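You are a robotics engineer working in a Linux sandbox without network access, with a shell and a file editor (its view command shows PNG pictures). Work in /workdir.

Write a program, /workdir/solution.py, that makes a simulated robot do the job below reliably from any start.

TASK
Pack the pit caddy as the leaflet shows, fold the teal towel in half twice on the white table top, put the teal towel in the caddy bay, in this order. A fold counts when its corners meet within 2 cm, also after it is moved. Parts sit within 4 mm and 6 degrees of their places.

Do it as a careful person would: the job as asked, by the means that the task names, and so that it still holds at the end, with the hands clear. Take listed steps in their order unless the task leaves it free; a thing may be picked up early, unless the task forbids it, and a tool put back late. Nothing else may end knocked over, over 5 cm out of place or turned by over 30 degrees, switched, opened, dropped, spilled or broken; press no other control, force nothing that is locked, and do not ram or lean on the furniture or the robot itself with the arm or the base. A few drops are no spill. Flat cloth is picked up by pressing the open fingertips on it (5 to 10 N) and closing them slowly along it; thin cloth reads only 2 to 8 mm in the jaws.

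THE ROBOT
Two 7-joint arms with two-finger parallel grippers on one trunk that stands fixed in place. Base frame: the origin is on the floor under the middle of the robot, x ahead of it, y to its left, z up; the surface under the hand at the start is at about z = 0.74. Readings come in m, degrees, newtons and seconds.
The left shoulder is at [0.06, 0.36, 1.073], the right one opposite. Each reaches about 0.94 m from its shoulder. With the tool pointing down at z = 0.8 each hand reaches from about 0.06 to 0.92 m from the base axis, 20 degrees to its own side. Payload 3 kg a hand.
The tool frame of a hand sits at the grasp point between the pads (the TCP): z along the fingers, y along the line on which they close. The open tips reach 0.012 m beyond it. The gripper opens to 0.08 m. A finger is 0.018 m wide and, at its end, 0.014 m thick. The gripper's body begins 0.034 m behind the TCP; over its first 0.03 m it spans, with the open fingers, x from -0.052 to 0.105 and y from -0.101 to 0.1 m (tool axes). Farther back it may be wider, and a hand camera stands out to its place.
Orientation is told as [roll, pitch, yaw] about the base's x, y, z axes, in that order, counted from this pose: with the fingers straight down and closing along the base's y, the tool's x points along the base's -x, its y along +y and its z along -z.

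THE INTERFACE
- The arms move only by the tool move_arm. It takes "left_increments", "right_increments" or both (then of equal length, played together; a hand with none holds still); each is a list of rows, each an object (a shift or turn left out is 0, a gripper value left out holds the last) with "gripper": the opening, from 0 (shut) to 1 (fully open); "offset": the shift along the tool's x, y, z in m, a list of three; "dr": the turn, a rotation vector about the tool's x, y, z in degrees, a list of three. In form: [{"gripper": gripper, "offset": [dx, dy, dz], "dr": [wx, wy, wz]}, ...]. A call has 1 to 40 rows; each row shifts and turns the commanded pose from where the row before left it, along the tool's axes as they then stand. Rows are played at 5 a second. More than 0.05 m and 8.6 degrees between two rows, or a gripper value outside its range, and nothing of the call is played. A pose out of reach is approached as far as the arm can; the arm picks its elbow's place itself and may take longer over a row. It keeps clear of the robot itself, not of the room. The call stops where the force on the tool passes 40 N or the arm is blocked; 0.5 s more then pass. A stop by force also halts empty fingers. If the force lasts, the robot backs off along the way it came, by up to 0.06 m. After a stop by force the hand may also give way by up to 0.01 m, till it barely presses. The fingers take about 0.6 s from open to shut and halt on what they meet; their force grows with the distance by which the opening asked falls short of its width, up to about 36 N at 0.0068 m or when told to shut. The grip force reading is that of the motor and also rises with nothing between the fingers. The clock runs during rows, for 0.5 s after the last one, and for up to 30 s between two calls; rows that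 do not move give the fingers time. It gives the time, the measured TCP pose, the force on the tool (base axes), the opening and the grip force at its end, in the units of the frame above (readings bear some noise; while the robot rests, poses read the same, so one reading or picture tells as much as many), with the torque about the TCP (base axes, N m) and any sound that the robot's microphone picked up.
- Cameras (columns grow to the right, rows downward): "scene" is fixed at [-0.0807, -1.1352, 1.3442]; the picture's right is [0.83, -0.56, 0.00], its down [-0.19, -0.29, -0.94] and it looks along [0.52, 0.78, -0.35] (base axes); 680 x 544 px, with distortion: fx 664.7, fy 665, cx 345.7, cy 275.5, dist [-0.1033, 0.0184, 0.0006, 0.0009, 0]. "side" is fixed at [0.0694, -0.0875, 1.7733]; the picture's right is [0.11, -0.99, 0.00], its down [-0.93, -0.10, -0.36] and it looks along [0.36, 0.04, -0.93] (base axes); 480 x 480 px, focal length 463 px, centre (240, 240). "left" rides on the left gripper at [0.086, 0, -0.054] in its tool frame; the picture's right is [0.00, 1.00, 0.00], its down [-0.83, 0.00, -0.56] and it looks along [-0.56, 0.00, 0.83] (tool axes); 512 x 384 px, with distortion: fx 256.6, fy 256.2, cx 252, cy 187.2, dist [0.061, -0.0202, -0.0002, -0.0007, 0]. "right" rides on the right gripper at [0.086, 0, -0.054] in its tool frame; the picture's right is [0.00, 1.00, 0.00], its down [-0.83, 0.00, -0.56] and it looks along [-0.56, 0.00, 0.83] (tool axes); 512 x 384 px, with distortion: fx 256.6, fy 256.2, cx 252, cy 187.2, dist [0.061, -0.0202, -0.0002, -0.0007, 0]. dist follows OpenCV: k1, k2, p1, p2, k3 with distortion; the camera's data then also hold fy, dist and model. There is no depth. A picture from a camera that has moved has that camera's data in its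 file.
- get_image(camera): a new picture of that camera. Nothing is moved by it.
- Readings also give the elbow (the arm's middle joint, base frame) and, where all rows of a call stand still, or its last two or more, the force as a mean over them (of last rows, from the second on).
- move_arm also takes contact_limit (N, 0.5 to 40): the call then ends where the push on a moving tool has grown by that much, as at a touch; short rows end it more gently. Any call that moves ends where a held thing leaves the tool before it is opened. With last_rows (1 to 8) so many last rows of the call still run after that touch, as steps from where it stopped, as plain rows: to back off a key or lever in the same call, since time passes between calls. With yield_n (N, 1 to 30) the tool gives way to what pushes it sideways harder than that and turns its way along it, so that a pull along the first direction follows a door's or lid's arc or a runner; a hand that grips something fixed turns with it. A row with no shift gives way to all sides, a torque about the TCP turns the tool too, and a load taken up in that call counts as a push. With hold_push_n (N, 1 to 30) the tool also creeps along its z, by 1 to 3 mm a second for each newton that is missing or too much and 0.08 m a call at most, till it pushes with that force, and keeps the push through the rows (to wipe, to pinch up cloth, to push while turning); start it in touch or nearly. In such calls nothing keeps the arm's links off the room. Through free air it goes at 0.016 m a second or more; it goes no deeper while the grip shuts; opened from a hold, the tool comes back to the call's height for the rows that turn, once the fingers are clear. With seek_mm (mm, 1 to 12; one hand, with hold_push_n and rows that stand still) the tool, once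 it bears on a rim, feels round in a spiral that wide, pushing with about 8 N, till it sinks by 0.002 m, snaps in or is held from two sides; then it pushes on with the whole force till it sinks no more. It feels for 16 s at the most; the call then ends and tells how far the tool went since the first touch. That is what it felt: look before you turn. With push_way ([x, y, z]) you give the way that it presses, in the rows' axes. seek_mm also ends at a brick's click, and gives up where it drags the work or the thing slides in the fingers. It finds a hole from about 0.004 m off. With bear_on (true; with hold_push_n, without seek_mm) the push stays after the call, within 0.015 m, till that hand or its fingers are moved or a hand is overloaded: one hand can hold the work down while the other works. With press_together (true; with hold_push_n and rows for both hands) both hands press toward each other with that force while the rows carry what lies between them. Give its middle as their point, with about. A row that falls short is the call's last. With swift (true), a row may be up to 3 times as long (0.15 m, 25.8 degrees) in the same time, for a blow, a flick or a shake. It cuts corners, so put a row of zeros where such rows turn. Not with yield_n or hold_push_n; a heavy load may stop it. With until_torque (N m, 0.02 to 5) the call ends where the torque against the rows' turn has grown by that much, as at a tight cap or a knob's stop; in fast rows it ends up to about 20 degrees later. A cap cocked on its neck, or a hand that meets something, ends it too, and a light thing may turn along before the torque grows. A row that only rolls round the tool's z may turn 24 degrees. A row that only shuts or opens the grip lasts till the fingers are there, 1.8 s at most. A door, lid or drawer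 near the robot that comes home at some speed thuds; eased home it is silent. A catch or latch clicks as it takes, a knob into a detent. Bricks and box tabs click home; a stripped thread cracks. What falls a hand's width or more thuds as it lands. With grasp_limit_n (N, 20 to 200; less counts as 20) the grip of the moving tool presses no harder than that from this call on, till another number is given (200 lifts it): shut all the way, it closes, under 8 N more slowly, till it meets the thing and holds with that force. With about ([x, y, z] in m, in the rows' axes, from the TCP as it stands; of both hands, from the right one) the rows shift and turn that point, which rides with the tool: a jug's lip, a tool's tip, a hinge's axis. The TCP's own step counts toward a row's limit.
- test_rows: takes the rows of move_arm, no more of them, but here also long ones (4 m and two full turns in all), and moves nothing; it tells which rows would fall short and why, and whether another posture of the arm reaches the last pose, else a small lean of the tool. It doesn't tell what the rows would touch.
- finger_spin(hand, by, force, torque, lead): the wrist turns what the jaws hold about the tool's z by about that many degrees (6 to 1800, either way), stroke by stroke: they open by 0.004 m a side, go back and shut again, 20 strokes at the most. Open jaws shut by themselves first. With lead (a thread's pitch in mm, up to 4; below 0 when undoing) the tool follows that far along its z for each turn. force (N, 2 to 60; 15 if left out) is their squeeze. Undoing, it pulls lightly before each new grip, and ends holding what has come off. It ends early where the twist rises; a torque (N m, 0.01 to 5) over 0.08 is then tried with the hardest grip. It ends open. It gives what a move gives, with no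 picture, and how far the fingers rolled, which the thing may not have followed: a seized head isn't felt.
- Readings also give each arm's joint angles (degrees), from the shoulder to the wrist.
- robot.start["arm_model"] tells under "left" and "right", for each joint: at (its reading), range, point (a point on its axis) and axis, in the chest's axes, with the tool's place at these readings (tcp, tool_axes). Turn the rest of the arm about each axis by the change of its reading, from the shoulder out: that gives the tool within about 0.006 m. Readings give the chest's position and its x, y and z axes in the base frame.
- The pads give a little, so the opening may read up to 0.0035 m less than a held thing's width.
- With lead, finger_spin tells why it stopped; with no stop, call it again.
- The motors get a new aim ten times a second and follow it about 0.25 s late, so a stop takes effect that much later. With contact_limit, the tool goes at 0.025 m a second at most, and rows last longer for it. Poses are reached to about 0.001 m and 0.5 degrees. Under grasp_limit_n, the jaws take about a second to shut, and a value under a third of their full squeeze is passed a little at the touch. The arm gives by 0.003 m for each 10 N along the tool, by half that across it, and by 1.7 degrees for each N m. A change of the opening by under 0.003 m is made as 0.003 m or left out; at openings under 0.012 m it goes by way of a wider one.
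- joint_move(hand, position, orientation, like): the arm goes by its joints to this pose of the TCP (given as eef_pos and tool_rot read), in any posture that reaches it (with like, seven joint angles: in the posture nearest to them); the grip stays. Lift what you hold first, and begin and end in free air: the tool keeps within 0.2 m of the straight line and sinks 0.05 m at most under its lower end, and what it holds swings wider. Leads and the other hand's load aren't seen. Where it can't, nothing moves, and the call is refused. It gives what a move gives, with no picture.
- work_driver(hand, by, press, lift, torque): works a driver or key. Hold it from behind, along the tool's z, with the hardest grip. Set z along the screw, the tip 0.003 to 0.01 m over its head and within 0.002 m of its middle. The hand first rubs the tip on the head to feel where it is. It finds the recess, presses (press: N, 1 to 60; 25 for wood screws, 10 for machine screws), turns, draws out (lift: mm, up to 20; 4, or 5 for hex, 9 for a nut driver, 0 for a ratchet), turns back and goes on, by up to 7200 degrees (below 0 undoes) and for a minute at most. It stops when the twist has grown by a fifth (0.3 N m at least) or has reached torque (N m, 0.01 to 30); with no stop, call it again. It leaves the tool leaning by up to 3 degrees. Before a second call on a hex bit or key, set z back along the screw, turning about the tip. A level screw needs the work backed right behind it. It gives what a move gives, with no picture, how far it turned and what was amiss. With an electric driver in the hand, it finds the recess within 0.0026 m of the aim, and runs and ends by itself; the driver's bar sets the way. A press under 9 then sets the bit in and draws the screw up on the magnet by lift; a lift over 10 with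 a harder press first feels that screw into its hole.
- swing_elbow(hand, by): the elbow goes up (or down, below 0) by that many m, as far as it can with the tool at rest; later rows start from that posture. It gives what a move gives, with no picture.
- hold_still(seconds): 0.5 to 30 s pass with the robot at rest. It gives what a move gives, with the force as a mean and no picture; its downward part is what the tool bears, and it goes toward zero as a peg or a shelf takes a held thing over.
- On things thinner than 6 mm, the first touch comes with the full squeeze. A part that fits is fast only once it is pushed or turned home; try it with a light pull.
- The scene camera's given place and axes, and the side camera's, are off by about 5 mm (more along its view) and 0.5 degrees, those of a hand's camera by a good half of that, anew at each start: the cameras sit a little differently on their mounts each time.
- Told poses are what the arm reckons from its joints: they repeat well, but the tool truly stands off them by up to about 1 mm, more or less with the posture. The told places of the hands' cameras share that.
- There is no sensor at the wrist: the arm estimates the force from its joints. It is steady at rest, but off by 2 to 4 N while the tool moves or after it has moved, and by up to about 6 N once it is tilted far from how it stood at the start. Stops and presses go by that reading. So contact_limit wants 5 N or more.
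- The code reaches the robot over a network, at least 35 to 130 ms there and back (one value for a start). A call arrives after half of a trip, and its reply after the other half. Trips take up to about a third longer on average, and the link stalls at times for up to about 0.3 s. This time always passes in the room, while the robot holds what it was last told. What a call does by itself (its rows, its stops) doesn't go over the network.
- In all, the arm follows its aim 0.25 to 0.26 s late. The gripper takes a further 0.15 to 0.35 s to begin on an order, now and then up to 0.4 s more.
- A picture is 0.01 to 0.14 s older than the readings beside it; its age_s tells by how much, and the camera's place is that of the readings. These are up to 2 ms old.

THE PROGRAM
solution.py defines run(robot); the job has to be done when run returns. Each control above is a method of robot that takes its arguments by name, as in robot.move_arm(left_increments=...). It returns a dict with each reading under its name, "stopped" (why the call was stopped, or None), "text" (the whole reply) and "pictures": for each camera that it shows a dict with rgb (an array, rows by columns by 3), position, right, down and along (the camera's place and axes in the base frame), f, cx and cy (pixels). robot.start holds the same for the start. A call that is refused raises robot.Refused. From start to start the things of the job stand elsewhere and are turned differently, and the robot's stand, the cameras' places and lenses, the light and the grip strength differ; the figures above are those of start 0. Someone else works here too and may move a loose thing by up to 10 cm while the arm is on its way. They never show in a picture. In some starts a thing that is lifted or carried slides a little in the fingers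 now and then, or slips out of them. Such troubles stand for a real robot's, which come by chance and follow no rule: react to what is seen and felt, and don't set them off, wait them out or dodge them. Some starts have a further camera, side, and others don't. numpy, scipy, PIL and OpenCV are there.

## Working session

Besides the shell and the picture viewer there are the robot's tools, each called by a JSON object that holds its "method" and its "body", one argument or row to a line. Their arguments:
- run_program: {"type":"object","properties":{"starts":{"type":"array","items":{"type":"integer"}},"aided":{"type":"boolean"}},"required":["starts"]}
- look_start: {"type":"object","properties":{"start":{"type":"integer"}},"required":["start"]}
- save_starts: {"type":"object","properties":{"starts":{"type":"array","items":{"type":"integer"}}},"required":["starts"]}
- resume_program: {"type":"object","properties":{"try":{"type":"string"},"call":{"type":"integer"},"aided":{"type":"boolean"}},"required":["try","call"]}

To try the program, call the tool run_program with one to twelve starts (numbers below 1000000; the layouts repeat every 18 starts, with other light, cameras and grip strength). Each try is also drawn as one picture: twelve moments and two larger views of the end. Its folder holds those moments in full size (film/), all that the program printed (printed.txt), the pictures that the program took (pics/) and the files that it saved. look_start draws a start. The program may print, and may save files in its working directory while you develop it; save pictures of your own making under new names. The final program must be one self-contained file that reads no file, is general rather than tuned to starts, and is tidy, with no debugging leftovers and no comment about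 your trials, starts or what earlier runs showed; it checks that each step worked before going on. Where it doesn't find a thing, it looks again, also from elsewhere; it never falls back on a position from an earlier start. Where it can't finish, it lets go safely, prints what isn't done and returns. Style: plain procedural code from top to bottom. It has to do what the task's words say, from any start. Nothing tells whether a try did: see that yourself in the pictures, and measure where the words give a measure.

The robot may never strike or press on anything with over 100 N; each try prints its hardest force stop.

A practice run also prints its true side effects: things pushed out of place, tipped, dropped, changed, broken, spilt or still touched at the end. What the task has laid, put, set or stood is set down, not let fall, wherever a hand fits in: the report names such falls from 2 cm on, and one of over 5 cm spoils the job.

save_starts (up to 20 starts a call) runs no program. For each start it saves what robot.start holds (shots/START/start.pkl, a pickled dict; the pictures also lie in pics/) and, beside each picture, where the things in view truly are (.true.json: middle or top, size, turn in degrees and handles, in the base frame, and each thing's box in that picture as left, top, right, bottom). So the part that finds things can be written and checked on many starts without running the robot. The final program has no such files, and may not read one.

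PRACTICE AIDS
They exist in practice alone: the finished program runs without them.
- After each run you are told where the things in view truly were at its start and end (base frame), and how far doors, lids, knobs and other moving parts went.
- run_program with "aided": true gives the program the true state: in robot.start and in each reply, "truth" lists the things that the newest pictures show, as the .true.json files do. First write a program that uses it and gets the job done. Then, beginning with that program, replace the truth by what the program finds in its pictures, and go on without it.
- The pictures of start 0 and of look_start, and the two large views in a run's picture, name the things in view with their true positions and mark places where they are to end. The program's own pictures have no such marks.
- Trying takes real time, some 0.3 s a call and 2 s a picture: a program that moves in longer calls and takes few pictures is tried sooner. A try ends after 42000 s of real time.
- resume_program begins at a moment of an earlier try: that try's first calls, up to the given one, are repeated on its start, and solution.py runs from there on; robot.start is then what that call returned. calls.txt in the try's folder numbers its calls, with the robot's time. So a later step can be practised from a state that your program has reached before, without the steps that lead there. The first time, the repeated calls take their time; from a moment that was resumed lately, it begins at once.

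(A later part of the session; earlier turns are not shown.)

{"method": "run_program", "body": {
  "starts": [50,51,52,53,54,55,56,57,58,59,60,61],
  "aided": true
}}

```text
start 50: the program ran to its end; ended at 2136 s after 1163 calls; force stops 0; side effects: none; picture: runs/097_start50/film.png
truly, at the start (base frame, m): white dish wheel middle [0.386, 0.232, 0.752], turned -120.0 degrees; white dish wheel middle [0.473, 0.234, 0.752], turned -90.0 degrees; white dish wheel middle [0.562, 0.197, 0.752], turned 106.0 degrees; white dish wheel middle [0.671, 0.218, 0.752], turned -56.0 degrees; red oil bottle middle [0.379, 0.073, 0.784], turned 82.0 degrees; yellow oil bottle middle [0.438, 0.138, 0.784], turned -163.0 degrees; green oil bottle middle [0.46, 0.082, 0.784], turned 118.0 degrees; purple oil bottle middle [0.727, 0.096, 0.784], turned -166.0 degrees; short race pack middle [0.615, 0.082, 0.788], turned -80.0 degrees; short race pack middle [0.52, 0.119, 0.788], turned -37.0 degrees; teal towel middle [0.726, -0.033, 0.76], its own corners [[0.712, -0.007, 0.741], [0.659, -0.081, 0.741], [0.84, -0.085, 0.741], [0.816, 0.084, 0.742]], 26% lying open; white table top top [0.65, 0.0, 0.74], turned -90.0 degrees; caddy bay top [0.458, 0.43, 0.744], turned -90.0 degrees; pit caddy middle [0.51, 0.43, 0.799], turned -90.0 degrees; yellow club t-shirt middle [0.525, -0.358, 0.776], its own corners (two of the hem, then the upper outer ends) [[0.446, -0.357, 0.742], [0.518, -0.347, 0.742], [0.572, -0.45, 0.741], [0.47, -0.275, 0.741]], the middle of its top edge [0.606, -0.37, 0.745], 19% lying open; leaflet middle [0.848, 0.384, 0.873], turned -90.0 degrees
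truly, at the end (base frame, m): white dish wheel middle [0.603, 0.52, 0.831], turned 11.0 degrees; white dish wheel middle [0.604, 0.52, 0.781], turned 31.0 degrees; white dish wheel middle [0.603, 0.521, 0.756], turned -34.0 degrees; white dish wheel middle [0.603, 0.52, 0.806], turned 45.0 degrees; red oil bottle middle [0.577, 0.46, 0.788], turned 142.0 degrees; yellow oil bottle middle [0.629, 0.461, 0.788], turned 137.0 degrees; green oil bottle middle [0.578, 0.33, 0.788], turned 150.0 degrees; purple oil bottle middle [0.63, 0.331, 0.788], turned 164.0 degrees; short race pack middle [0.603, 0.374, 0.792], turned -90.0 degrees; short race pack middle [0.603, 0.416, 0.792], turned -89.0 degrees; teal towel middle [0.532, 0.014, 0.743], its own corners [[0.673, -0.13, 0.741], [0.414, -0.117, 0.741], [0.39, 0.197, 0.752], [0.65, 0.208, 0.766]], 89% lying open; white table top top [0.65, 0.0, 0.74], turned -90.0 degrees; caddy bay top [0.458, 0.431, 0.744], turned -90.0 degrees; folded yellow club t-shirt middle [0.505, -0.634, 0.771], turned -89.0 degrees; pit caddy middle [0.51, 0.432, 0.799], turned -90.0 degrees; yellow club t-shirt middle [0.525, -0.358, 0.776], its own corners (two of the hem, then the upper outer ends) [[0.446, -0.357, 0.742], [0.518, -0.347, 0.742], [0.572, -0.45, 0.741], [0.47, -0.275, 0.741]], the middle of its top edge [0.606, -0.37, 0.745], 19% lying open
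Not done: the towel could not be folded neatly
calls 1163 looks 181 filled 10

start 51: the program ran to its end; ended at 2219 s after 1244 calls; force stops 0; side effects: none; picture: runs/097_start51/film.png
truly, at the start (base frame, m): white dish wheel middle [0.349, 0.021, 0.752], turned -68.0 degrees; white dish wheel middle [0.391, 0.105, 0.752], turned -88.0 degrees; white dish wheel middle [0.47, 0.091, 0.752], turned -99.0 degrees; white dish wheel middle [0.645, -0.02, 0.752], turned -128.0 degrees; red oil bottle middle [0.37, -0.055, 0.784], turned 104.0 degrees; yellow oil bottle middle [0.457, 0.021, 0.784], turned -141.0 degrees; green oil bottle middle [0.541, 0.007, 0.784], turned 154.0 degrees; purple oil bottle middle [0.434, -0.086, 0.784], turned 13.0 degrees; short race pack middle [0.393, -0.154, 0.788], turned 75.0 degrees; short race pack middle [0.547, -0.099, 0.788], turned -170.0 degrees; teal towel middle [0.71, -0.162, 0.762], its own corners [[0.676, -0.138, 0.741], [0.622, -0.22, 0.745], [0.807, -0.205, 0.741], [0.765, -0.031, 0.744]], 26% lying open; white table top top [0.6, -0.15, 0.74], turned -90.0 degrees; caddy bay top [0.408, 0.28, 0.744], turned -90.0 degrees; leaflet middle [0.732, 0.332, 0.873], turned -93.0 degrees; pit caddy middle [0.46, 0.28, 0.799], turned -90.0 degrees; yellow club t-shirt middle [0.475, -0.508, 0.776], its own corners (two of the hem, then the upper outer ends) [[0.396, -0.507, 0.742], [0.468, -0.497, 0.742], [0.522, -0.6, 0.741], [0.42, -0.425, 0.741]], the middle of its top edge [0.556, -0.52, 0.745], 19% lying open
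truly, at the end (base frame, m): white dish wheel middle [0.555, 0.369, 0.756], turned 23.0 degrees; white dish wheel middle [0.555, 0.368, 0.781], turned -77.0 degrees; white dish wheel middle [0.554, 0.369, 0.806], turned 32.0 degrees; white dish wheel middle [0.555, 0.369, 0.831], turned 8.0 degrees; red oil bottle middle [0.528, 0.309, 0.788], turned 34.0 degrees; yellow oil bottle middle [0.581, 0.309, 0.788], turned 159.0 degrees; green oil bottle middle [0.529, 0.178, 0.788], turned -176.0 degrees; purple oil bottle middle [0.58, 0.178, 0.788], turned -18.0 degrees; short race pack middle [0.555, 0.222, 0.792], turned -90.0 degrees; short race pack middle [0.555, 0.264, 0.792], turned 90.0 degrees; teal towel middle [0.501, -0.144, 0.743], its own corners [[0.425, -0.367, 0.741], [0.647, -0.271, 0.755], [0.577, 0.082, 0.741], [0.334, 0.008, 0.741]], 94% lying open; white table top top [0.6, -0.15, 0.74], turned -90.0 degrees; caddy bay top [0.409, 0.281, 0.744], turned -90.0 degrees; yellow club t-shirt middle [0.475, -0.508, 0.776], its own corners (two of the hem, then the upper outer ends) [[0.396, -0.507, 0.742], [0.468, -0.497, 0.742], [0.522, -0.6, 0.741], [0.42, -0.425, 0.741]], the middle of its top edge [0.556, -0.52, 0.745], 19% lying open; pit caddy middle [0.461, 0.28, 0.799], turned -90.0 degrees; leaflet middle [0.732, 0.332, 0.873], turned -93.0 degrees
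Not done: the towel could not be folded neatly
calls 1244 looks 194 filled 10

start 52: the program ran to its end; ended at 1894 s after 1132 calls; force stops 0; side effects: none; picture: runs/097_start52/film.png
truly, at the start (base frame, m): white dish wheel middle [0.381, 0.164, 0.752], turned 51.0 degrees; white dish wheel middle [0.468, 0.181, 0.752], turned -97.0 degrees; white dish wheel middle [0.568, 0.176, 0.752], turned -163.0 degrees; white dish wheel middle [0.666, 0.168, 0.752], turned 26.0 degrees; red oil bottle middle [0.467, -0.008, 0.784], turned -176.0 degrees; yellow oil bottle middle [0.66, 0.095, 0.784], turned 17.0 degrees; green oil bottle middle [0.604, 0.009, 0.784], turned -75.0 degrees; purple oil bottle middle [0.413, -0.032, 0.784], turned -103.0 degrees; short race pack middle [0.44, 0.075, 0.788], turned 119.0 degrees; short race pack middle [0.525, 0.058, 0.788], turned 79.0 degrees; teal towel middle [0.783, -0.042, 0.767], its own corners [[0.753, 0.011, 0.741], [0.677, -0.084, 0.747], [0.868, -0.072, 0.741], [0.831, 0.07, 0.745]], 19% lying open; white table top top [0.65, -0.05, 0.74], turned -90.0 degrees; caddy bay top [0.458, 0.38, 0.744], turned -90.0 degrees; pit caddy middle [0.51, 0.38, 0.799], turned -90.0 degrees; yellow club t-shirt middle [0.525, -0.408, 0.776], its own corners (two of the hem, then the upper outer ends) [[0.446, -0.408, 0.742], [0.517, -0.397, 0.742], [0.572, -0.5, 0.741], [0.47, -0.325, 0.741]], the middle of its top edge [0.606, -0.42, 0.745], 19% lying open; leaflet middle [0.834, 0.378, 0.873], turned -89.0 degrees
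truly, at the end (base frame, m): white dish wheel middle [0.602, 0.469, 0.756], turned 121.0 degrees; white dish wheel middle [0.602, 0.469, 0.831], turned -106.0 degrees; white dish wheel middle [0.602, 0.469, 0.806], turned -42.0 degrees; white dish wheel middle [0.602, 0.47, 0.781], turned 176.0 degrees; red oil bottle middle [0.577, 0.408, 0.788], turned -116.0 degrees; yellow oil bottle middle [0.629, 0.409, 0.788], turned -42.0 degrees; green oil bottle middle [0.578, 0.278, 0.788], turned -44.0 degrees; purple oil bottle middle [0.629, 0.279, 0.788], turned -132.0 degrees; short race pack middle [0.604, 0.365, 0.792], turned 90.0 degrees; short race pack middle [0.604, 0.323, 0.792], turned 91.0 degrees; teal towel middle [0.626, -0.127, 0.743], its own corners [[0.392, -0.111, 0.741], [0.553, 0.076, 0.757], [0.86, -0.137, 0.757], [0.71, -0.337, 0.758]], 94% lying open; white table top top [0.65, -0.05, 0.74], turned -90.0 degrees; caddy bay top [0.457, 0.38, 0.744], turned -90.0 degrees; yellow club t-shirt middle [0.525, -0.408, 0.776], its own corners (two of the hem, then the upper outer ends) [[0.446, -0.408, 0.742], [0.517, -0.397, 0.742], [0.572, -0.5, 0.741], [0.47, -0.325, 0.741]], the middle of its top edge [0.606, -0.42, 0.745], 19% lying open; pit caddy middle [0.509, 0.38, 0.799], turned -90.0 degrees; folded yellow club t-shirt middle [0.505, -0.685, 0.771], turned -89.0 degrees
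Not done: the towel could not be folded neatly
calls 1132 looks 165 filled 10

start 53: the program ran to its end; ended at 2188 s after 1374 calls; force stops 1, the hardest at 57 N; side effects: none; picture: runs/097_start53/film.png
truly, at the start (base frame, m): white dish wheel middle [0.338, -0.103, 0.752], turned -98.0 degrees; white dish wheel middle [0.427, -0.046, 0.752], turned 83.0 degrees; white dish wheel middle [0.517, -0.025, 0.752], turned 167.0 degrees; white dish wheel middle [0.602, -0.008, 0.752], turned -89.0 degrees; red oil bottle middle [0.373, -0.174, 0.784], turned -54.0 degrees; yellow oil bottle middle [0.469, -0.199, 0.784], turned 148.0 degrees; green oil bottle middle [0.428, -0.145, 0.784], turned 176.0 degrees; purple oil bottle middle [0.528, -0.1, 0.784], turned 113.0 degrees; short race pack middle [0.603, -0.141, 0.788], turned -122.0 degrees; short race pack middle [0.656, -0.075, 0.788], turned -114.0 degrees; teal towel middle [0.743, -0.281, 0.761], its own corners [[0.718, -0.234, 0.741], [0.662, -0.322, 0.742], [0.861, -0.316, 0.741], [0.842, -0.168, 0.741]], 26% lying open; white table top top [0.6, -0.25, 0.74], turned -90.0 degrees; caddy bay top [0.408, 0.18, 0.744], turned -90.0 degrees; pit caddy middle [0.46, 0.18, 0.799], turned -90.0 degrees; leaflet middle [0.793, 0.177, 0.873], turned -91.0 degrees; yellow club t-shirt middle [0.475, -0.608, 0.776], its own corners (two of the hem, then the upper outer ends) [[0.396, -0.608, 0.742], [0.467, -0.597, 0.742], [0.522, -0.7, 0.741], [0.42, -0.525, 0.741]], the middle of its top edge [0.556, -0.62, 0.745], 19% lying open
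truly, at the end (base frame, m): white dish wheel middle [0.553, 0.269, 0.831], turned 82.0 degrees; white dish wheel middle [0.554, 0.269, 0.781], turned -6.0 degrees; white dish wheel middle [0.554, 0.268, 0.756], turned -98.0 degrees; white dish wheel middle [0.553, 0.269, 0.806], turned -157.0 degrees; red oil bottle middle [0.527, 0.209, 0.788], turned -124.0 degrees; yellow oil bottle middle [0.58, 0.209, 0.788], turned 88.0 degrees; green oil bottle middle [0.528, 0.079, 0.788], turned -154.0 degrees; purple oil bottle middle [0.58, 0.079, 0.788], turned 83.0 degrees; short race pack middle [0.554, 0.123, 0.792], turned -90.0 degrees; short race pack middle [0.553, 0.165, 0.792], turned -90.0 degrees; teal towel middle [0.494, -0.07, 0.746], its own corners [[0.579, -0.039, 0.783], [0.67, -0.145, 0.758], [0.342, -0.195, 0.742], [0.313, -0.016, 0.761]], 63% lying open; white table top top [0.6, -0.25, 0.74], turned -90.0 degrees; caddy bay top [0.408, 0.181, 0.744], turned -90.0 degrees; yellow club t-shirt middle [0.475, -0.608, 0.776], its own corners (two of the hem, then the upper outer ends) [[0.396, -0.608, 0.742], [0.467, -0.597, 0.742], [0.522, -0.7, 0.741], [0.42, -0.525, 0.741]], the middle of its top edge [0.556, -0.62, 0.745], 19% lying open; pit caddy middle [0.46, 0.181, 0.799], turned -90.0 degrees
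Not done: the towel could not be folded neatly
calls 1374 looks 180 filled 10

start 54: the program ran to its end; ended at 2028 s after 1277 calls; force stops 2, the hardest at 49 N; side effects: none; picture: runs/097_start54/film.png
truly, at the start (base frame, m): white dish wheel middle [0.401, -0.104, 0.752], turned -163.0 degrees; white dish wheel middle [0.381, -0.009, 0.752], turned -73.0 degrees; white dish wheel middle [0.522, -0.069, 0.752], turned 60.0 degrees; white dish wheel middle [0.614, -0.023, 0.752], turned -75.0 degrees; red oil bottle middle [0.305, -0.12, 0.784], turned 99.0 degrees; yellow oil bottle middle [0.663, 0.083, 0.784], turned 179.0 degrees; green oil bottle middle [0.4, -0.232, 0.784], turned -148.0 degrees; purple oil bottle middle [0.53, -0.155, 0.784], turned -168.0 degrees; short race pack middle [0.52, -0.224, 0.788], turned -136.0 degrees; short race pack middle [0.629, -0.112, 0.788], turned -123.0 degrees; teal towel middle [0.697, -0.257, 0.759], its own corners [[0.663, -0.213, 0.744], [0.61, -0.301, 0.741], [0.785, -0.3, 0.741], [0.756, -0.135, 0.741]], 24% lying open; white table top top [0.6, -0.25, 0.74], turned -90.0 degrees; caddy bay top [0.408, 0.18, 0.744], turned -90.0 degrees; leaflet middle [0.795, 0.13, 0.873], turned -88.0 degrees; pit caddy middle [0.46, 0.18, 0.799], turned -90.0 degrees; yellow club t-shirt middle [0.475, -0.608, 0.776], its own corners (two of the hem, then the upper outer ends) [[0.396, -0.607, 0.742], [0.468, -0.597, 0.742], [0.522, -0.7, 0.741], [0.42, -0.525, 0.741]], the middle of its top edge [0.556, -0.62, 0.745], 19% lying open
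truly, at the end (base frame, m): white dish wheel middle [0.551, 0.269, 0.806], turned 148.0 degrees; white dish wheel middle [0.552, 0.269, 0.756], turned -120.0 degrees; white dish wheel middle [0.552, 0.268, 0.781], turned -169.0 degrees; white dish wheel middle [0.552, 0.268, 0.831], turned 27.0 degrees; red oil bottle middle [0.526, 0.209, 0.788], turned 39.0 degrees; yellow oil bottle middle [0.579, 0.209, 0.788], turned 119.0 degrees; green oil bottle middle [0.527, 0.078, 0.788], turned -64.0 degrees; purple oil bottle middle [0.579, 0.079, 0.788], turned 162.0 degrees; short race pack middle [0.552, 0.123, 0.792], turned 90.0 degrees; short race pack middle [0.552, 0.164, 0.792], turned -90.0 degrees; teal towel middle [0.548, -0.227, 0.753], its own corners [[0.478, -0.236, 0.741], [0.502, -0.222, 0.747], [0.532, -0.263, 0.741], [0.525, -0.272, 0.741]], 17% lying open; white table top top [0.6, -0.25, 0.74], turned -90.0 degrees; caddy bay top [0.406, 0.18, 0.744], turned -90.0 degrees; yellow club t-shirt middle [0.475, -0.608, 0.776], its own corners (two of the hem, then the upper outer ends) [[0.396, -0.607, 0.742], [0.468, -0.597, 0.742], [0.522, -0.7, 0.741], [0.42, -0.525, 0.741]], the middle of its top edge [0.556, -0.62, 0.745], 19% lying open; pit caddy middle [0.458, 0.18, 0.799], turned -90.0 degrees
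Not done: the towel could not be folded neatly
calls 1277 looks 163 filled 10

start 55: the program ran to its end; ended at 2771 s after 1759 calls; force stops 0; side effects: none; picture: runs/097_start55/film.png
truly, at the start (base frame, m): white dish wheel middle [0.515, -0.218, 0.752], turned -180.0 degrees; white dish wheel middle [0.469, -0.124, 0.752], turned 89.0 degrees; white dish wheel middle [0.521, -0.01, 0.752], turned -90.0 degrees; white dish wheel middle [0.652, -0.022, 0.752], turned -81.0 degrees; red oil bottle middle [0.382, -0.054, 0.784], turned -61.0 degrees; yellow oil bottle middle [0.382, -0.173, 0.784], turned -147.0 degrees; green oil bottle middle [0.448, 0.004, 0.784], turned -86.0 degrees; purple oil bottle middle [0.561, -0.125, 0.784], turned -164.0 degrees; short race pack middle [0.573, -0.072, 0.788], turned -86.0 degrees; short race pack middle [0.631, -0.129, 0.788], turned -75.0 degrees; teal towel middle [0.695, -0.261, 0.761], its own corners [[0.682, -0.237, 0.748], [0.612, -0.302, 0.741], [0.818, -0.304, 0.741], [0.729, -0.178, 0.741]], 24% lying open; white table top top [0.6, -0.25, 0.74], turned -90.0 degrees; caddy bay top [0.408, 0.18, 0.744], turned -90.0 degrees; pit caddy middle [0.46, 0.18, 0.799], turned -90.0 degrees; leaflet middle [0.811, 0.11, 0.873], turned -89.0 degrees
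truly, at the end (base frame, m): white dish wheel middle [0.538, 0.258, 0.756], turned -138.0 degrees; white dish wheel middle [0.537, 0.257, 0.831], turned -57.0 degrees; white dish wheel middle [0.537, 0.258, 0.806], turned -77.0 degrees; white dish wheel middle [0.537, 0.258, 0.781], turned -139.0 degrees; red oil bottle middle [0.512, 0.197, 0.788], turned -129.0 degrees; yellow oil bottle middle [0.564, 0.199, 0.788], turned 155.0 degrees; green oil bottle middle [0.515, 0.067, 0.788], turned -144.0 degrees; purple oil bottle middle [0.567, 0.068, 0.788], turned 168.0 degrees; short race pack middle [0.539, 0.154, 0.792], turned -89.0 degrees; short race pack middle [0.541, 0.111, 0.792], turned -89.0 degrees; teal towel middle [0.564, -0.337, 0.744], its own corners [[0.801, -0.34, 0.741], [0.644, -0.517, 0.75], [0.332, -0.339, 0.741], [0.478, -0.129, 0.756]], 88% lying open; white table top top [0.6, -0.25, 0.74], turned -90.0 degrees; caddy bay top [0.393, 0.166, 0.744], turned -89.0 degrees; yellow club t-shirt middle [0.475, -0.608, 0.776], its own corners (two of the hem, then the upper outer ends) [[0.396, -0.608, 0.742], [0.467, -0.597, 0.742], [0.522, -0.7, 0.741], [0.42, -0.525, 0.741]], the middle of its top edge [0.556, -0.62, 0.745], 19% lying open; pit caddy middle [0.445, 0.167, 0.799], turned -89.0 degrees
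Not done: the towel could not be folded neatly
calls 1759 looks 262 filled 10

start 56: the program ran to its end; ended at 1967 s after 1241 calls; force stops 0; side effects: none; picture: runs/097_start56/film.png
truly, at the start (base frame, m): white dish wheel middle [0.253, -0.037, 0.752], turned -6.0 degrees; white dish wheel middle [0.348, 0.006, 0.752], turned -29.0 degrees; white dish wheel middle [0.458, 0.005, 0.752], turned -83.0 degrees; white dish wheel middle [0.624, -0.045, 0.752], turned -88.0 degrees; red oil bottle middle [0.318, -0.191, 0.784], turned 82.0 degrees; yellow oil bottle middle [0.515, -0.079, 0.784], turned -96.0 degrees; green oil bottle middle [0.353, -0.1, 0.784], turned -170.0 degrees; purple oil bottle middle [0.503, -0.134, 0.784], turned -153.0 degrees; short race pack middle [0.44, -0.071, 0.788], turned -86.0 degrees; short race pack middle [0.593, -0.112, 0.788], turned -96.0 degrees; teal towel middle [0.676, -0.183, 0.762], its own corners [[0.64, -0.148, 0.741], [0.561, -0.23, 0.743], [0.774, -0.243, 0.741], [0.74, -0.05, 0.741]], 28% lying open; white table top top [0.55, -0.2, 0.74], turned -90.0 degrees; caddy bay top [0.358, 0.23, 0.744], turned -90.0 degrees; leaflet middle [0.717, 0.21, 0.873], turned -89.0 degrees; yellow club t-shirt middle [0.425, -0.558, 0.776], its own corners (two of the hem, then the upper outer ends) [[0.346, -0.557, 0.742], [0.418, -0.547, 0.742], [0.472, -0.65, 0.741], [0.37, -0.475, 0.741]], the middle of its top edge [0.506, -0.57, 0.745], 19% lying open; pit caddy middle [0.41, 0.23, 0.799], turned -90.0 degrees
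truly, at the end (base frame, m): white dish wheel middle [0.505, 0.319, 0.781], turned 64.0 degrees; white dish wheel middle [0.504, 0.319, 0.806], turned 162.0 degrees; white dish wheel middle [0.504, 0.319, 0.756], turned 127.0 degrees; white dish wheel middle [0.504, 0.318, 0.831], turned -28.0 degrees; red oil bottle middle [0.478, 0.258, 0.788], turned 23.0 degrees; yellow oil bottle middle [0.53, 0.259, 0.788], turned -95.0 degrees; green oil bottle middle [0.478, 0.128, 0.788], turned -139.0 degrees; purple oil bottle middle [0.529, 0.129, 0.788], turned 178.0 degrees; short race pack middle [0.504, 0.173, 0.792], turned -90.0 degrees; short race pack middle [0.504, 0.215, 0.792], turned -90.0 degrees; teal towel middle [0.355, 0.231, 0.748], its own corners [[0.416, 0.137, 0.747], [0.417, 0.136, 0.745], [0.409, 0.135, 0.771], [0.411, 0.131, 0.749]], 26% lying open; white table top top [0.55, -0.2, 0.74], turned -90.0 degrees; caddy bay top [0.358, 0.23, 0.744], turned -90.0 degrees; yellow club t-shirt middle [0.425, -0.558, 0.776], its own corners (two of the hem, then the upper outer ends) [[0.346, -0.557, 0.742], [0.418, -0.547, 0.742], [0.472, -0.65, 0.741], [0.37, -0.475, 0.741]], the middle of its top edge [0.506, -0.57, 0.745], 19% lying open; pit caddy middle [0.41, 0.23, 0.799], turned -90.0 degrees; leaflet middle [0.717, 0.21, 0.873], turned -89.0 degrees
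calls 1241 looks 180 filled 10

start 57: the program ran to its end; ended at 2151 s after 1238 calls; force stops 0; side effects: none; picture: runs/097_start57/film.png
truly, at the start (base frame, m): white dish wheel middle [0.324, 0.259, 0.752], turned 71.0 degrees; white dish wheel middle [0.341, 0.036, 0.752], turned -105.0 degrees; white dish wheel middle [0.495, 0.265, 0.752], turned -89.0 degrees; white dish wheel middle [0.536, 0.076, 0.752], turned 88.0 degrees; red oil bottle middle [0.393, 0.187, 0.784], turned -41.0 degrees; yellow oil bottle middle [0.658, 0.223, 0.784], turned -70.0 degrees; green oil bottle middle [0.428, 0.277, 0.784], turned 68.0 degrees; purple oil bottle middle [0.583, 0.223, 0.784], turned -142.0 degrees; short race pack middle [0.647, 0.335, 0.788], turned -14.0 degrees; short race pack middle [0.46, 0.141, 0.788], turned -29.0 degrees; teal towel middle [0.721, 0.013, 0.76], its own corners [[0.698, 0.044, 0.741], [0.654, -0.048, 0.741], [0.838, -0.044, 0.741], [0.827, 0.133, 0.741]], 29% lying open; white table top top [0.6, 0.05, 0.74], turned -90.0 degrees; caddy bay top [0.408, 0.48, 0.744], turned -90.0 degrees; pit caddy middle [0.46, 0.48, 0.799], turned -90.0 degrees; yellow club t-shirt middle [0.475, -0.308, 0.776], its own corners (two of the hem, then the upper outer ends) [[0.396, -0.308, 0.742], [0.467, -0.297, 0.742], [0.522, -0.4, 0.741], [0.42, -0.225, 0.741]], the middle of its top edge [0.556, -0.32, 0.745], 19% lying open; leaflet middle [0.802, 0.409, 0.873], turned -86.0 degrees
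truly, at the end (base frame, m): white dish wheel middle [0.553, 0.568, 0.831], turned 97.0 degrees; white dish wheel middle [0.553, 0.568, 0.781], turned -144.0 degrees; white dish wheel middle [0.553, 0.568, 0.806], turned -128.0 degrees; white dish wheel middle [0.553, 0.568, 0.756], turned 109.0 degrees; red oil bottle middle [0.527, 0.507, 0.788], turned 23.0 degrees; yellow oil bottle middle [0.579, 0.508, 0.788], turned -130.0 degrees; green oil bottle middle [0.528, 0.378, 0.788], turned 97.0 degrees; purple oil bottle middle [0.579, 0.378, 0.788], turned -173.0 degrees; short race pack middle [0.553, 0.464, 0.792], turned -90.0 degrees; short race pack middle [0.553, 0.422, 0.792], turned -90.0 degrees; teal towel middle [0.615, -0.047, 0.743], its own corners [[0.39, -0.016, 0.741], [0.512, 0.13, 0.745], [0.804, -0.129, 0.75], [0.684, -0.256, 0.756]], 82% lying open; white table top top [0.6, 0.05, 0.74], turned -90.0 degrees; caddy bay top [0.407, 0.48, 0.744], turned -90.0 degrees; folded yellow club t-shirt middle [0.455, -0.585, 0.771], turned -89.0 degrees; folded yellow club t-shirt middle [0.465, -0.581, 0.75], turned -91.0 degrees; pit caddy middle [0.459, 0.48, 0.799], turned -90.0 degrees
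Not done: the towel could not be folded neatly
calls 1238 looks 197 filled 10

start 58: the program ran to its end; ended at 2349 s after 1397 calls; force stops 2, the hardest at 50 N; side effects: none; picture: runs/097_start58/film.png
truly, at the start (base frame, m): white dish wheel middle [0.347, -0.02, 0.752], turned -97.0 degrees; white dish wheel middle [0.487, -0.239, 0.752], turned 129.0 degrees; white dish wheel middle [0.332, -0.153, 0.752], turned -160.0 degrees; white dish wheel middle [0.64, -0.014, 0.752], turned -97.0 degrees; red oil bottle middle [0.31, -0.278, 0.784], turned -51.0 degrees; yellow oil bottle middle [0.508, -0.072, 0.784], turned -110.0 degrees; green oil bottle middle [0.584, -0.165, 0.784], turned 45.0 degrees; purple oil bottle middle [0.422, -0.038, 0.784], turned -125.0 degrees; short race pack middle [0.51, -0.151, 0.788], turned -51.0 degrees; short race pack middle [0.611, -0.101, 0.788], turned -67.0 degrees; teal towel middle [0.688, -0.259, 0.761], its own corners [[0.653, -0.229, 0.745], [0.602, -0.322, 0.741], [0.797, -0.298, 0.741], [0.754, -0.135, 0.741]], 24% lying open; white table top top [0.6, -0.25, 0.74], turned -90.0 degrees; caddy bay top [0.408, 0.18, 0.744], turned -90.0 degrees; pit caddy middle [0.46, 0.18, 0.799], turned -90.0 degrees; yellow club t-shirt middle [0.475, -0.608, 0.776], its own corners (two of the hem, then the upper outer ends) [[0.396, -0.607, 0.742], [0.468, -0.597, 0.742], [0.522, -0.7, 0.741], [0.42, -0.525, 0.741]], the middle of its top edge [0.556, -0.62, 0.745], 19% lying open; leaflet middle [0.795, 0.109, 0.873], turned -87.0 degrees
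truly, at the end (base frame, m): white dish wheel middle [0.553, 0.268, 0.756], turned -57.0 degrees; white dish wheel middle [0.554, 0.268, 0.806], turned -71.0 degrees; white dish wheel middle [0.553, 0.268, 0.781], turned 149.0 degrees; white dish wheel middle [0.553, 0.267, 0.831], turned 33.0 degrees; red oil bottle middle [0.527, 0.208, 0.788], turned -109.0 degrees; yellow oil bottle middle [0.58, 0.208, 0.788], turned -169.0 degrees; green oil bottle middle [0.527, 0.078, 0.788], turned 75.0 degrees; purple oil bottle middle [0.579, 0.078, 0.788], turned -154.0 degrees; short race pack middle [0.553, 0.122, 0.792], turned -90.0 degrees; short race pack middle [0.553, 0.164, 0.792], turned -90.0 degrees; teal towel middle [0.533, -0.347, 0.745], its own corners [[0.305, -0.344, 0.749], [0.439, -0.157, 0.742], [0.759, -0.348, 0.748], [0.598, -0.527, 0.741]], 85% lying open; white table top top [0.6, -0.25, 0.74], turned -90.0 degrees; caddy bay top [0.407, 0.18, 0.744], turned -90.0 degrees; yellow club t-shirt middle [0.475, -0.608, 0.776], its own corners (two of the hem, then the upper outer ends) [[0.396, -0.607, 0.742], [0.468, -0.597, 0.742], [0.522, -0.7, 0.741], [0.42, -0.525, 0.741]], the middle of its top edge [0.556, -0.62, 0.745], 19% lying open; pit caddy middle [0.459, 0.18, 0.799], turned -90.0 degrees
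Not done: the towel could not be folded neatly
calls 1397 looks 175 filled 10

start 59: the program ran to its end; ended at 2070 s after 1308 calls; force stops 0; side effects: none; picture: runs/097_start59/film.png
truly, at the start (base frame, m): white dish wheel middle [0.367, -0.01, 0.752], turned 130.0 degrees; white dish wheel middle [0.511, -0.107, 0.752], turned 11.0 degrees; white dish wheel middle [0.484, -0.005, 0.752], turned -86.0 degrees; white dish wheel middle [0.61, -0.01, 0.752], turned -99.0 degrees; red oil bottle middle [0.33, -0.081, 0.784], turned -6.0 degrees; yellow oil bottle middle [0.411, -0.24, 0.784], turned -91.0 degrees; green oil bottle middle [0.385, -0.092, 0.784], turned 16.0 degrees; purple oil bottle middle [0.41, -0.149, 0.784], turned -67.0 degrees; short race pack middle [0.598, -0.155, 0.788], turned -149.0 degrees; short race pack middle [0.639, -0.088, 0.788], turned -100.0 degrees; teal towel middle [0.742, -0.288, 0.76], its own corners [[0.724, -0.264, 0.749], [0.643, -0.312, 0.741], [0.836, -0.367, 0.741], [0.815, -0.204, 0.742]], 23% lying open; white table top top [0.6, -0.25, 0.74], turned -90.0 degrees; caddy bay top [0.408, 0.18, 0.744], turned -90.0 degrees; pit caddy middle [0.46, 0.18, 0.799], turned -90.0 degrees; leaflet middle [0.805, 0.113, 0.873], turned -91.0 degrees; yellow club t-shirt middle [0.475, -0.608, 0.776], its own corners (two of the hem, then the upper outer ends) [[0.396, -0.608, 0.742], [0.467, -0.597, 0.742], [0.522, -0.7, 0.741], [0.42, -0.525, 0.741]], the middle of its top edge [0.556, -0.62, 0.745], 19% lying open
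truly, at the end (base frame, m): white dish wheel middle [0.554, 0.268, 0.806], turned 130.0 degrees; white dish wheel middle [0.554, 0.268, 0.781], turned -71.0 degrees; white dish wheel middle [0.555, 0.269, 0.756], turned -77.0 degrees; white dish wheel middle [0.554, 0.268, 0.831], turned -77.0 degrees; red oil bottle middle [0.528, 0.207, 0.788], turned -75.0 degrees; yellow oil bottle middle [0.58, 0.208, 0.788], turned -150.0 degrees; green oil bottle middle [0.528, 0.078, 0.788], turned 39.0 degrees; purple oil bottle middle [0.58, 0.078, 0.788], turned -97.0 degrees; short race pack middle [0.554, 0.122, 0.792], turned 90.0 degrees; short race pack middle [0.555, 0.164, 0.792], turned -90.0 degrees; teal towel middle [0.603, -0.241, 0.744], its own corners [[0.76, -0.249, 0.75], [0.635, -0.431, 0.777], [0.381, -0.166, 0.741], [0.592, -0.039, 0.76]], 85% lying open; white table top top [0.6, -0.25, 0.74], turned -90.0 degrees; caddy bay top [0.408, 0.18, 0.744], turned -90.0 degrees; yellow club t-shirt middle [0.475, -0.608, 0.776], its own corners (two of the hem, then the upper outer ends) [[0.396, -0.608, 0.742], [0.467, -0.597, 0.742], [0.522, -0.7, 0.741], [0.42, -0.525, 0.741]], the middle of its top edge [0.556, -0.62, 0.745], 19% lying open; pit caddy middle [0.46, 0.18, 0.799], turned -90.0 degrees
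Not done: the towel could not be folded neatly
calls 1308 looks 174 filled 10

start 60: the program ran to its end; ended at 2243 s after 1264 calls; force stops 0; side effects: none; picture: runs/097_start60/film.png
truly, at the start (base frame, m): white dish wheel middle [0.278, 0.251, 0.752], turned -173.0 degrees; white dish wheel middle [0.381, 0.017, 0.752], turned -110.0 degrees; white dish wheel middle [0.485, 0.247, 0.752], turned -66.0 degrees; white dish wheel middle [0.587, 0.241, 0.752], turned 130.0 degrees; red oil bottle middle [0.556, 0.166, 0.784], turned -55.0 degrees; yellow oil bottle middle [0.313, 0.175, 0.784], turned -91.0 degrees; green oil bottle middle [0.271, 0.078, 0.784], turned -43.0 degrees; purple oil bottle middle [0.408, 0.255, 0.784], turned 175.0 degrees; short race pack middle [0.418, 0.138, 0.788], turned 116.0 degrees; short race pack middle [0.495, 0.117, 0.788], turned 79.0 degrees; teal towel middle [0.688, 0.024, 0.763], its own corners [[0.676, 0.066, 0.75], [0.6, -0.009, 0.741], [0.793, -0.041, 0.741], [0.768, 0.109, 0.749]], 22% lying open; white table top top [0.55, 0.0, 0.74], turned -90.0 degrees; caddy bay top [0.358, 0.43, 0.744], turned -90.0 degrees; pit caddy middle [0.41, 0.43, 0.799], turned -90.0 degrees; leaflet middle [0.759, 0.371, 0.873], turned -88.0 degrees
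truly, at the end (base frame, m): white dish wheel middle [0.504, 0.519, 0.806], turned 128.0 degrees; white dish wheel middle [0.504, 0.519, 0.756], turned -168.0 degrees; white dish wheel middle [0.503, 0.519, 0.781], turned -66.0 degrees; white dish wheel middle [0.503, 0.519, 0.831], turned 129.0 degrees; red oil bottle middle [0.478, 0.459, 0.788], turned 5.0 degrees; yellow oil bottle middle [0.53, 0.459, 0.788], turned -150.0 degrees; green oil bottle middle [0.478, 0.329, 0.788], turned -73.0 degrees; purple oil bottle middle [0.531, 0.329, 0.788], turned 144.0 degrees; short race pack middle [0.504, 0.415, 0.792], turned 90.0 degrees; short race pack middle [0.505, 0.373, 0.792], turned 90.0 degrees; teal towel middle [0.58, -0.062, 0.743], its own corners [[0.346, -0.093, 0.741], [0.484, 0.143, 0.742], [0.695, -0.041, 0.747], [0.675, -0.227, 0.746]], 87% lying open; white table top top [0.55, 0.0, 0.74], turned -90.0 degrees; caddy bay top [0.358, 0.431, 0.744], turned -90.0 degrees; folded yellow club t-shirt middle [0.405, -0.635, 0.771], turned -89.0 degrees; pit caddy middle [0.41, 0.431, 0.799], turned -90.0 degrees; yellow club t-shirt middle [0.425, -0.358, 0.776], its own corners (two of the hem, then the upper outer ends) [[0.346, -0.357, 0.742], [0.418, -0.347, 0.742], [0.472, -0.45, 0.741], [0.37, -0.275, 0.741]], the middle of its top edge [0.506, -0.37, 0.745], 19% lying open
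Not done: the towel could not be folded neatly
calls 1264 looks 216 filled 10

start 61: the program ran to its end; ended at 612 s after 385 calls; force stops 0; side effects: none; picture: runs/097_start61/film.png
truly, at the start (base frame, m): white dish wheel middle [0.388, -0.04, 0.752], turned -7.0 degrees; white dish wheel middle [0.509, 0.066, 0.752], turned -89.0 degrees; white dish wheel middle [0.515, 0.143, 0.752], turned -90.0 degrees; white dish wheel middle [0.645, 0.116, 0.752], turned -108.0 degrees; red oil bottle middle [0.329, 0.058, 0.784], turned -132.0 degrees; yellow oil bottle middle [0.411, 0.067, 0.784], turned -82.0 degrees; green oil bottle middle [0.318, -0.052, 0.784], turned 125.0 degrees; purple oil bottle middle [0.359, 0.16, 0.784], turned 107.0 degrees; short race pack middle [0.537, -0.004, 0.788], turned -1.0 degrees; short race pack middle [0.632, 0.033, 0.788], turned -63.0 degrees; teal towel middle [0.69, -0.136, 0.759], its own corners [[0.665, -0.106, 0.741], [0.63, -0.191, 0.741], [0.811, -0.177, 0.741], [0.748, -0.001, 0.741]], 27% lying open; white table top top [0.6, -0.1, 0.74], turned -90.0 degrees; caddy bay top [0.408, 0.33, 0.744], turned -90.0 degrees; pit caddy middle [0.46, 0.33, 0.799], turned -90.0 degrees; leaflet middle [0.799, 0.327, 0.873], turned -89.0 degrees; yellow club t-shirt middle [0.475, -0.458, 0.776], its own corners (two of the hem, then the upper outer ends) [[0.396, -0.458, 0.742], [0.467, -0.447, 0.742], [0.522, -0.55, 0.741], [0.42, -0.375, 0.741]], the middle of its top edge [0.556, -0.47, 0.745], 19% lying open
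truly, at the end (base frame, m): white dish wheel middle [0.556, 0.422, 0.781], turned -16.0 degrees; white dish wheel middle [0.555, 0.423, 0.831], turned 87.0 degrees; white dish wheel middle [0.555, 0.422, 0.806], turned 126.0 degrees; white dish wheel middle [0.555, 0.423, 0.756], turned 12.0 degrees; red oil bottle middle [0.329, 0.058, 0.784], turned -132.0 degrees; yellow oil bottle middle [0.411, 0.067, 0.784], turned -82.0 degrees; green oil bottle middle [0.318, -0.052, 0.784], turned 125.0 degrees; purple oil bottle middle [0.359, 0.16, 0.784], turned 107.0 degrees; short race pack middle [0.556, 0.319, 0.792], turned -90.0 degrees; short race pack middle [0.701, 0.074, 0.763], turned -68.0 degrees; teal towel middle [0.69, -0.136, 0.759], its own corners [[0.665, -0.106, 0.741], [0.63, -0.191, 0.741], [0.811, -0.177, 0.741], [0.748, -0.001, 0.741]], 27% lying open; white table top top [0.6, -0.1, 0.74], turned -90.0 degrees; caddy bay top [0.41, 0.333, 0.744], turned -90.0 degrees; yellow club t-shirt middle [0.475, -0.458, 0.776], its own corners (two of the hem, then the upper outer ends) [[0.396, -0.458, 0.742], [0.467, -0.447, 0.742], [0.522, -0.55, 0.741], [0.42, -0.375, 0.741]], the middle of its top edge [0.556, -0.47, 0.745], 19% lying open; pit caddy middle [0.462, 0.333, 0.799], turned -90.0 degrees; folded yellow club t-shirt middle [0.455, -0.735, 0.771], turned -89.0 degrees
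Not done: a blue pack could not be packed
calls 385 looks 100 filled 5
```

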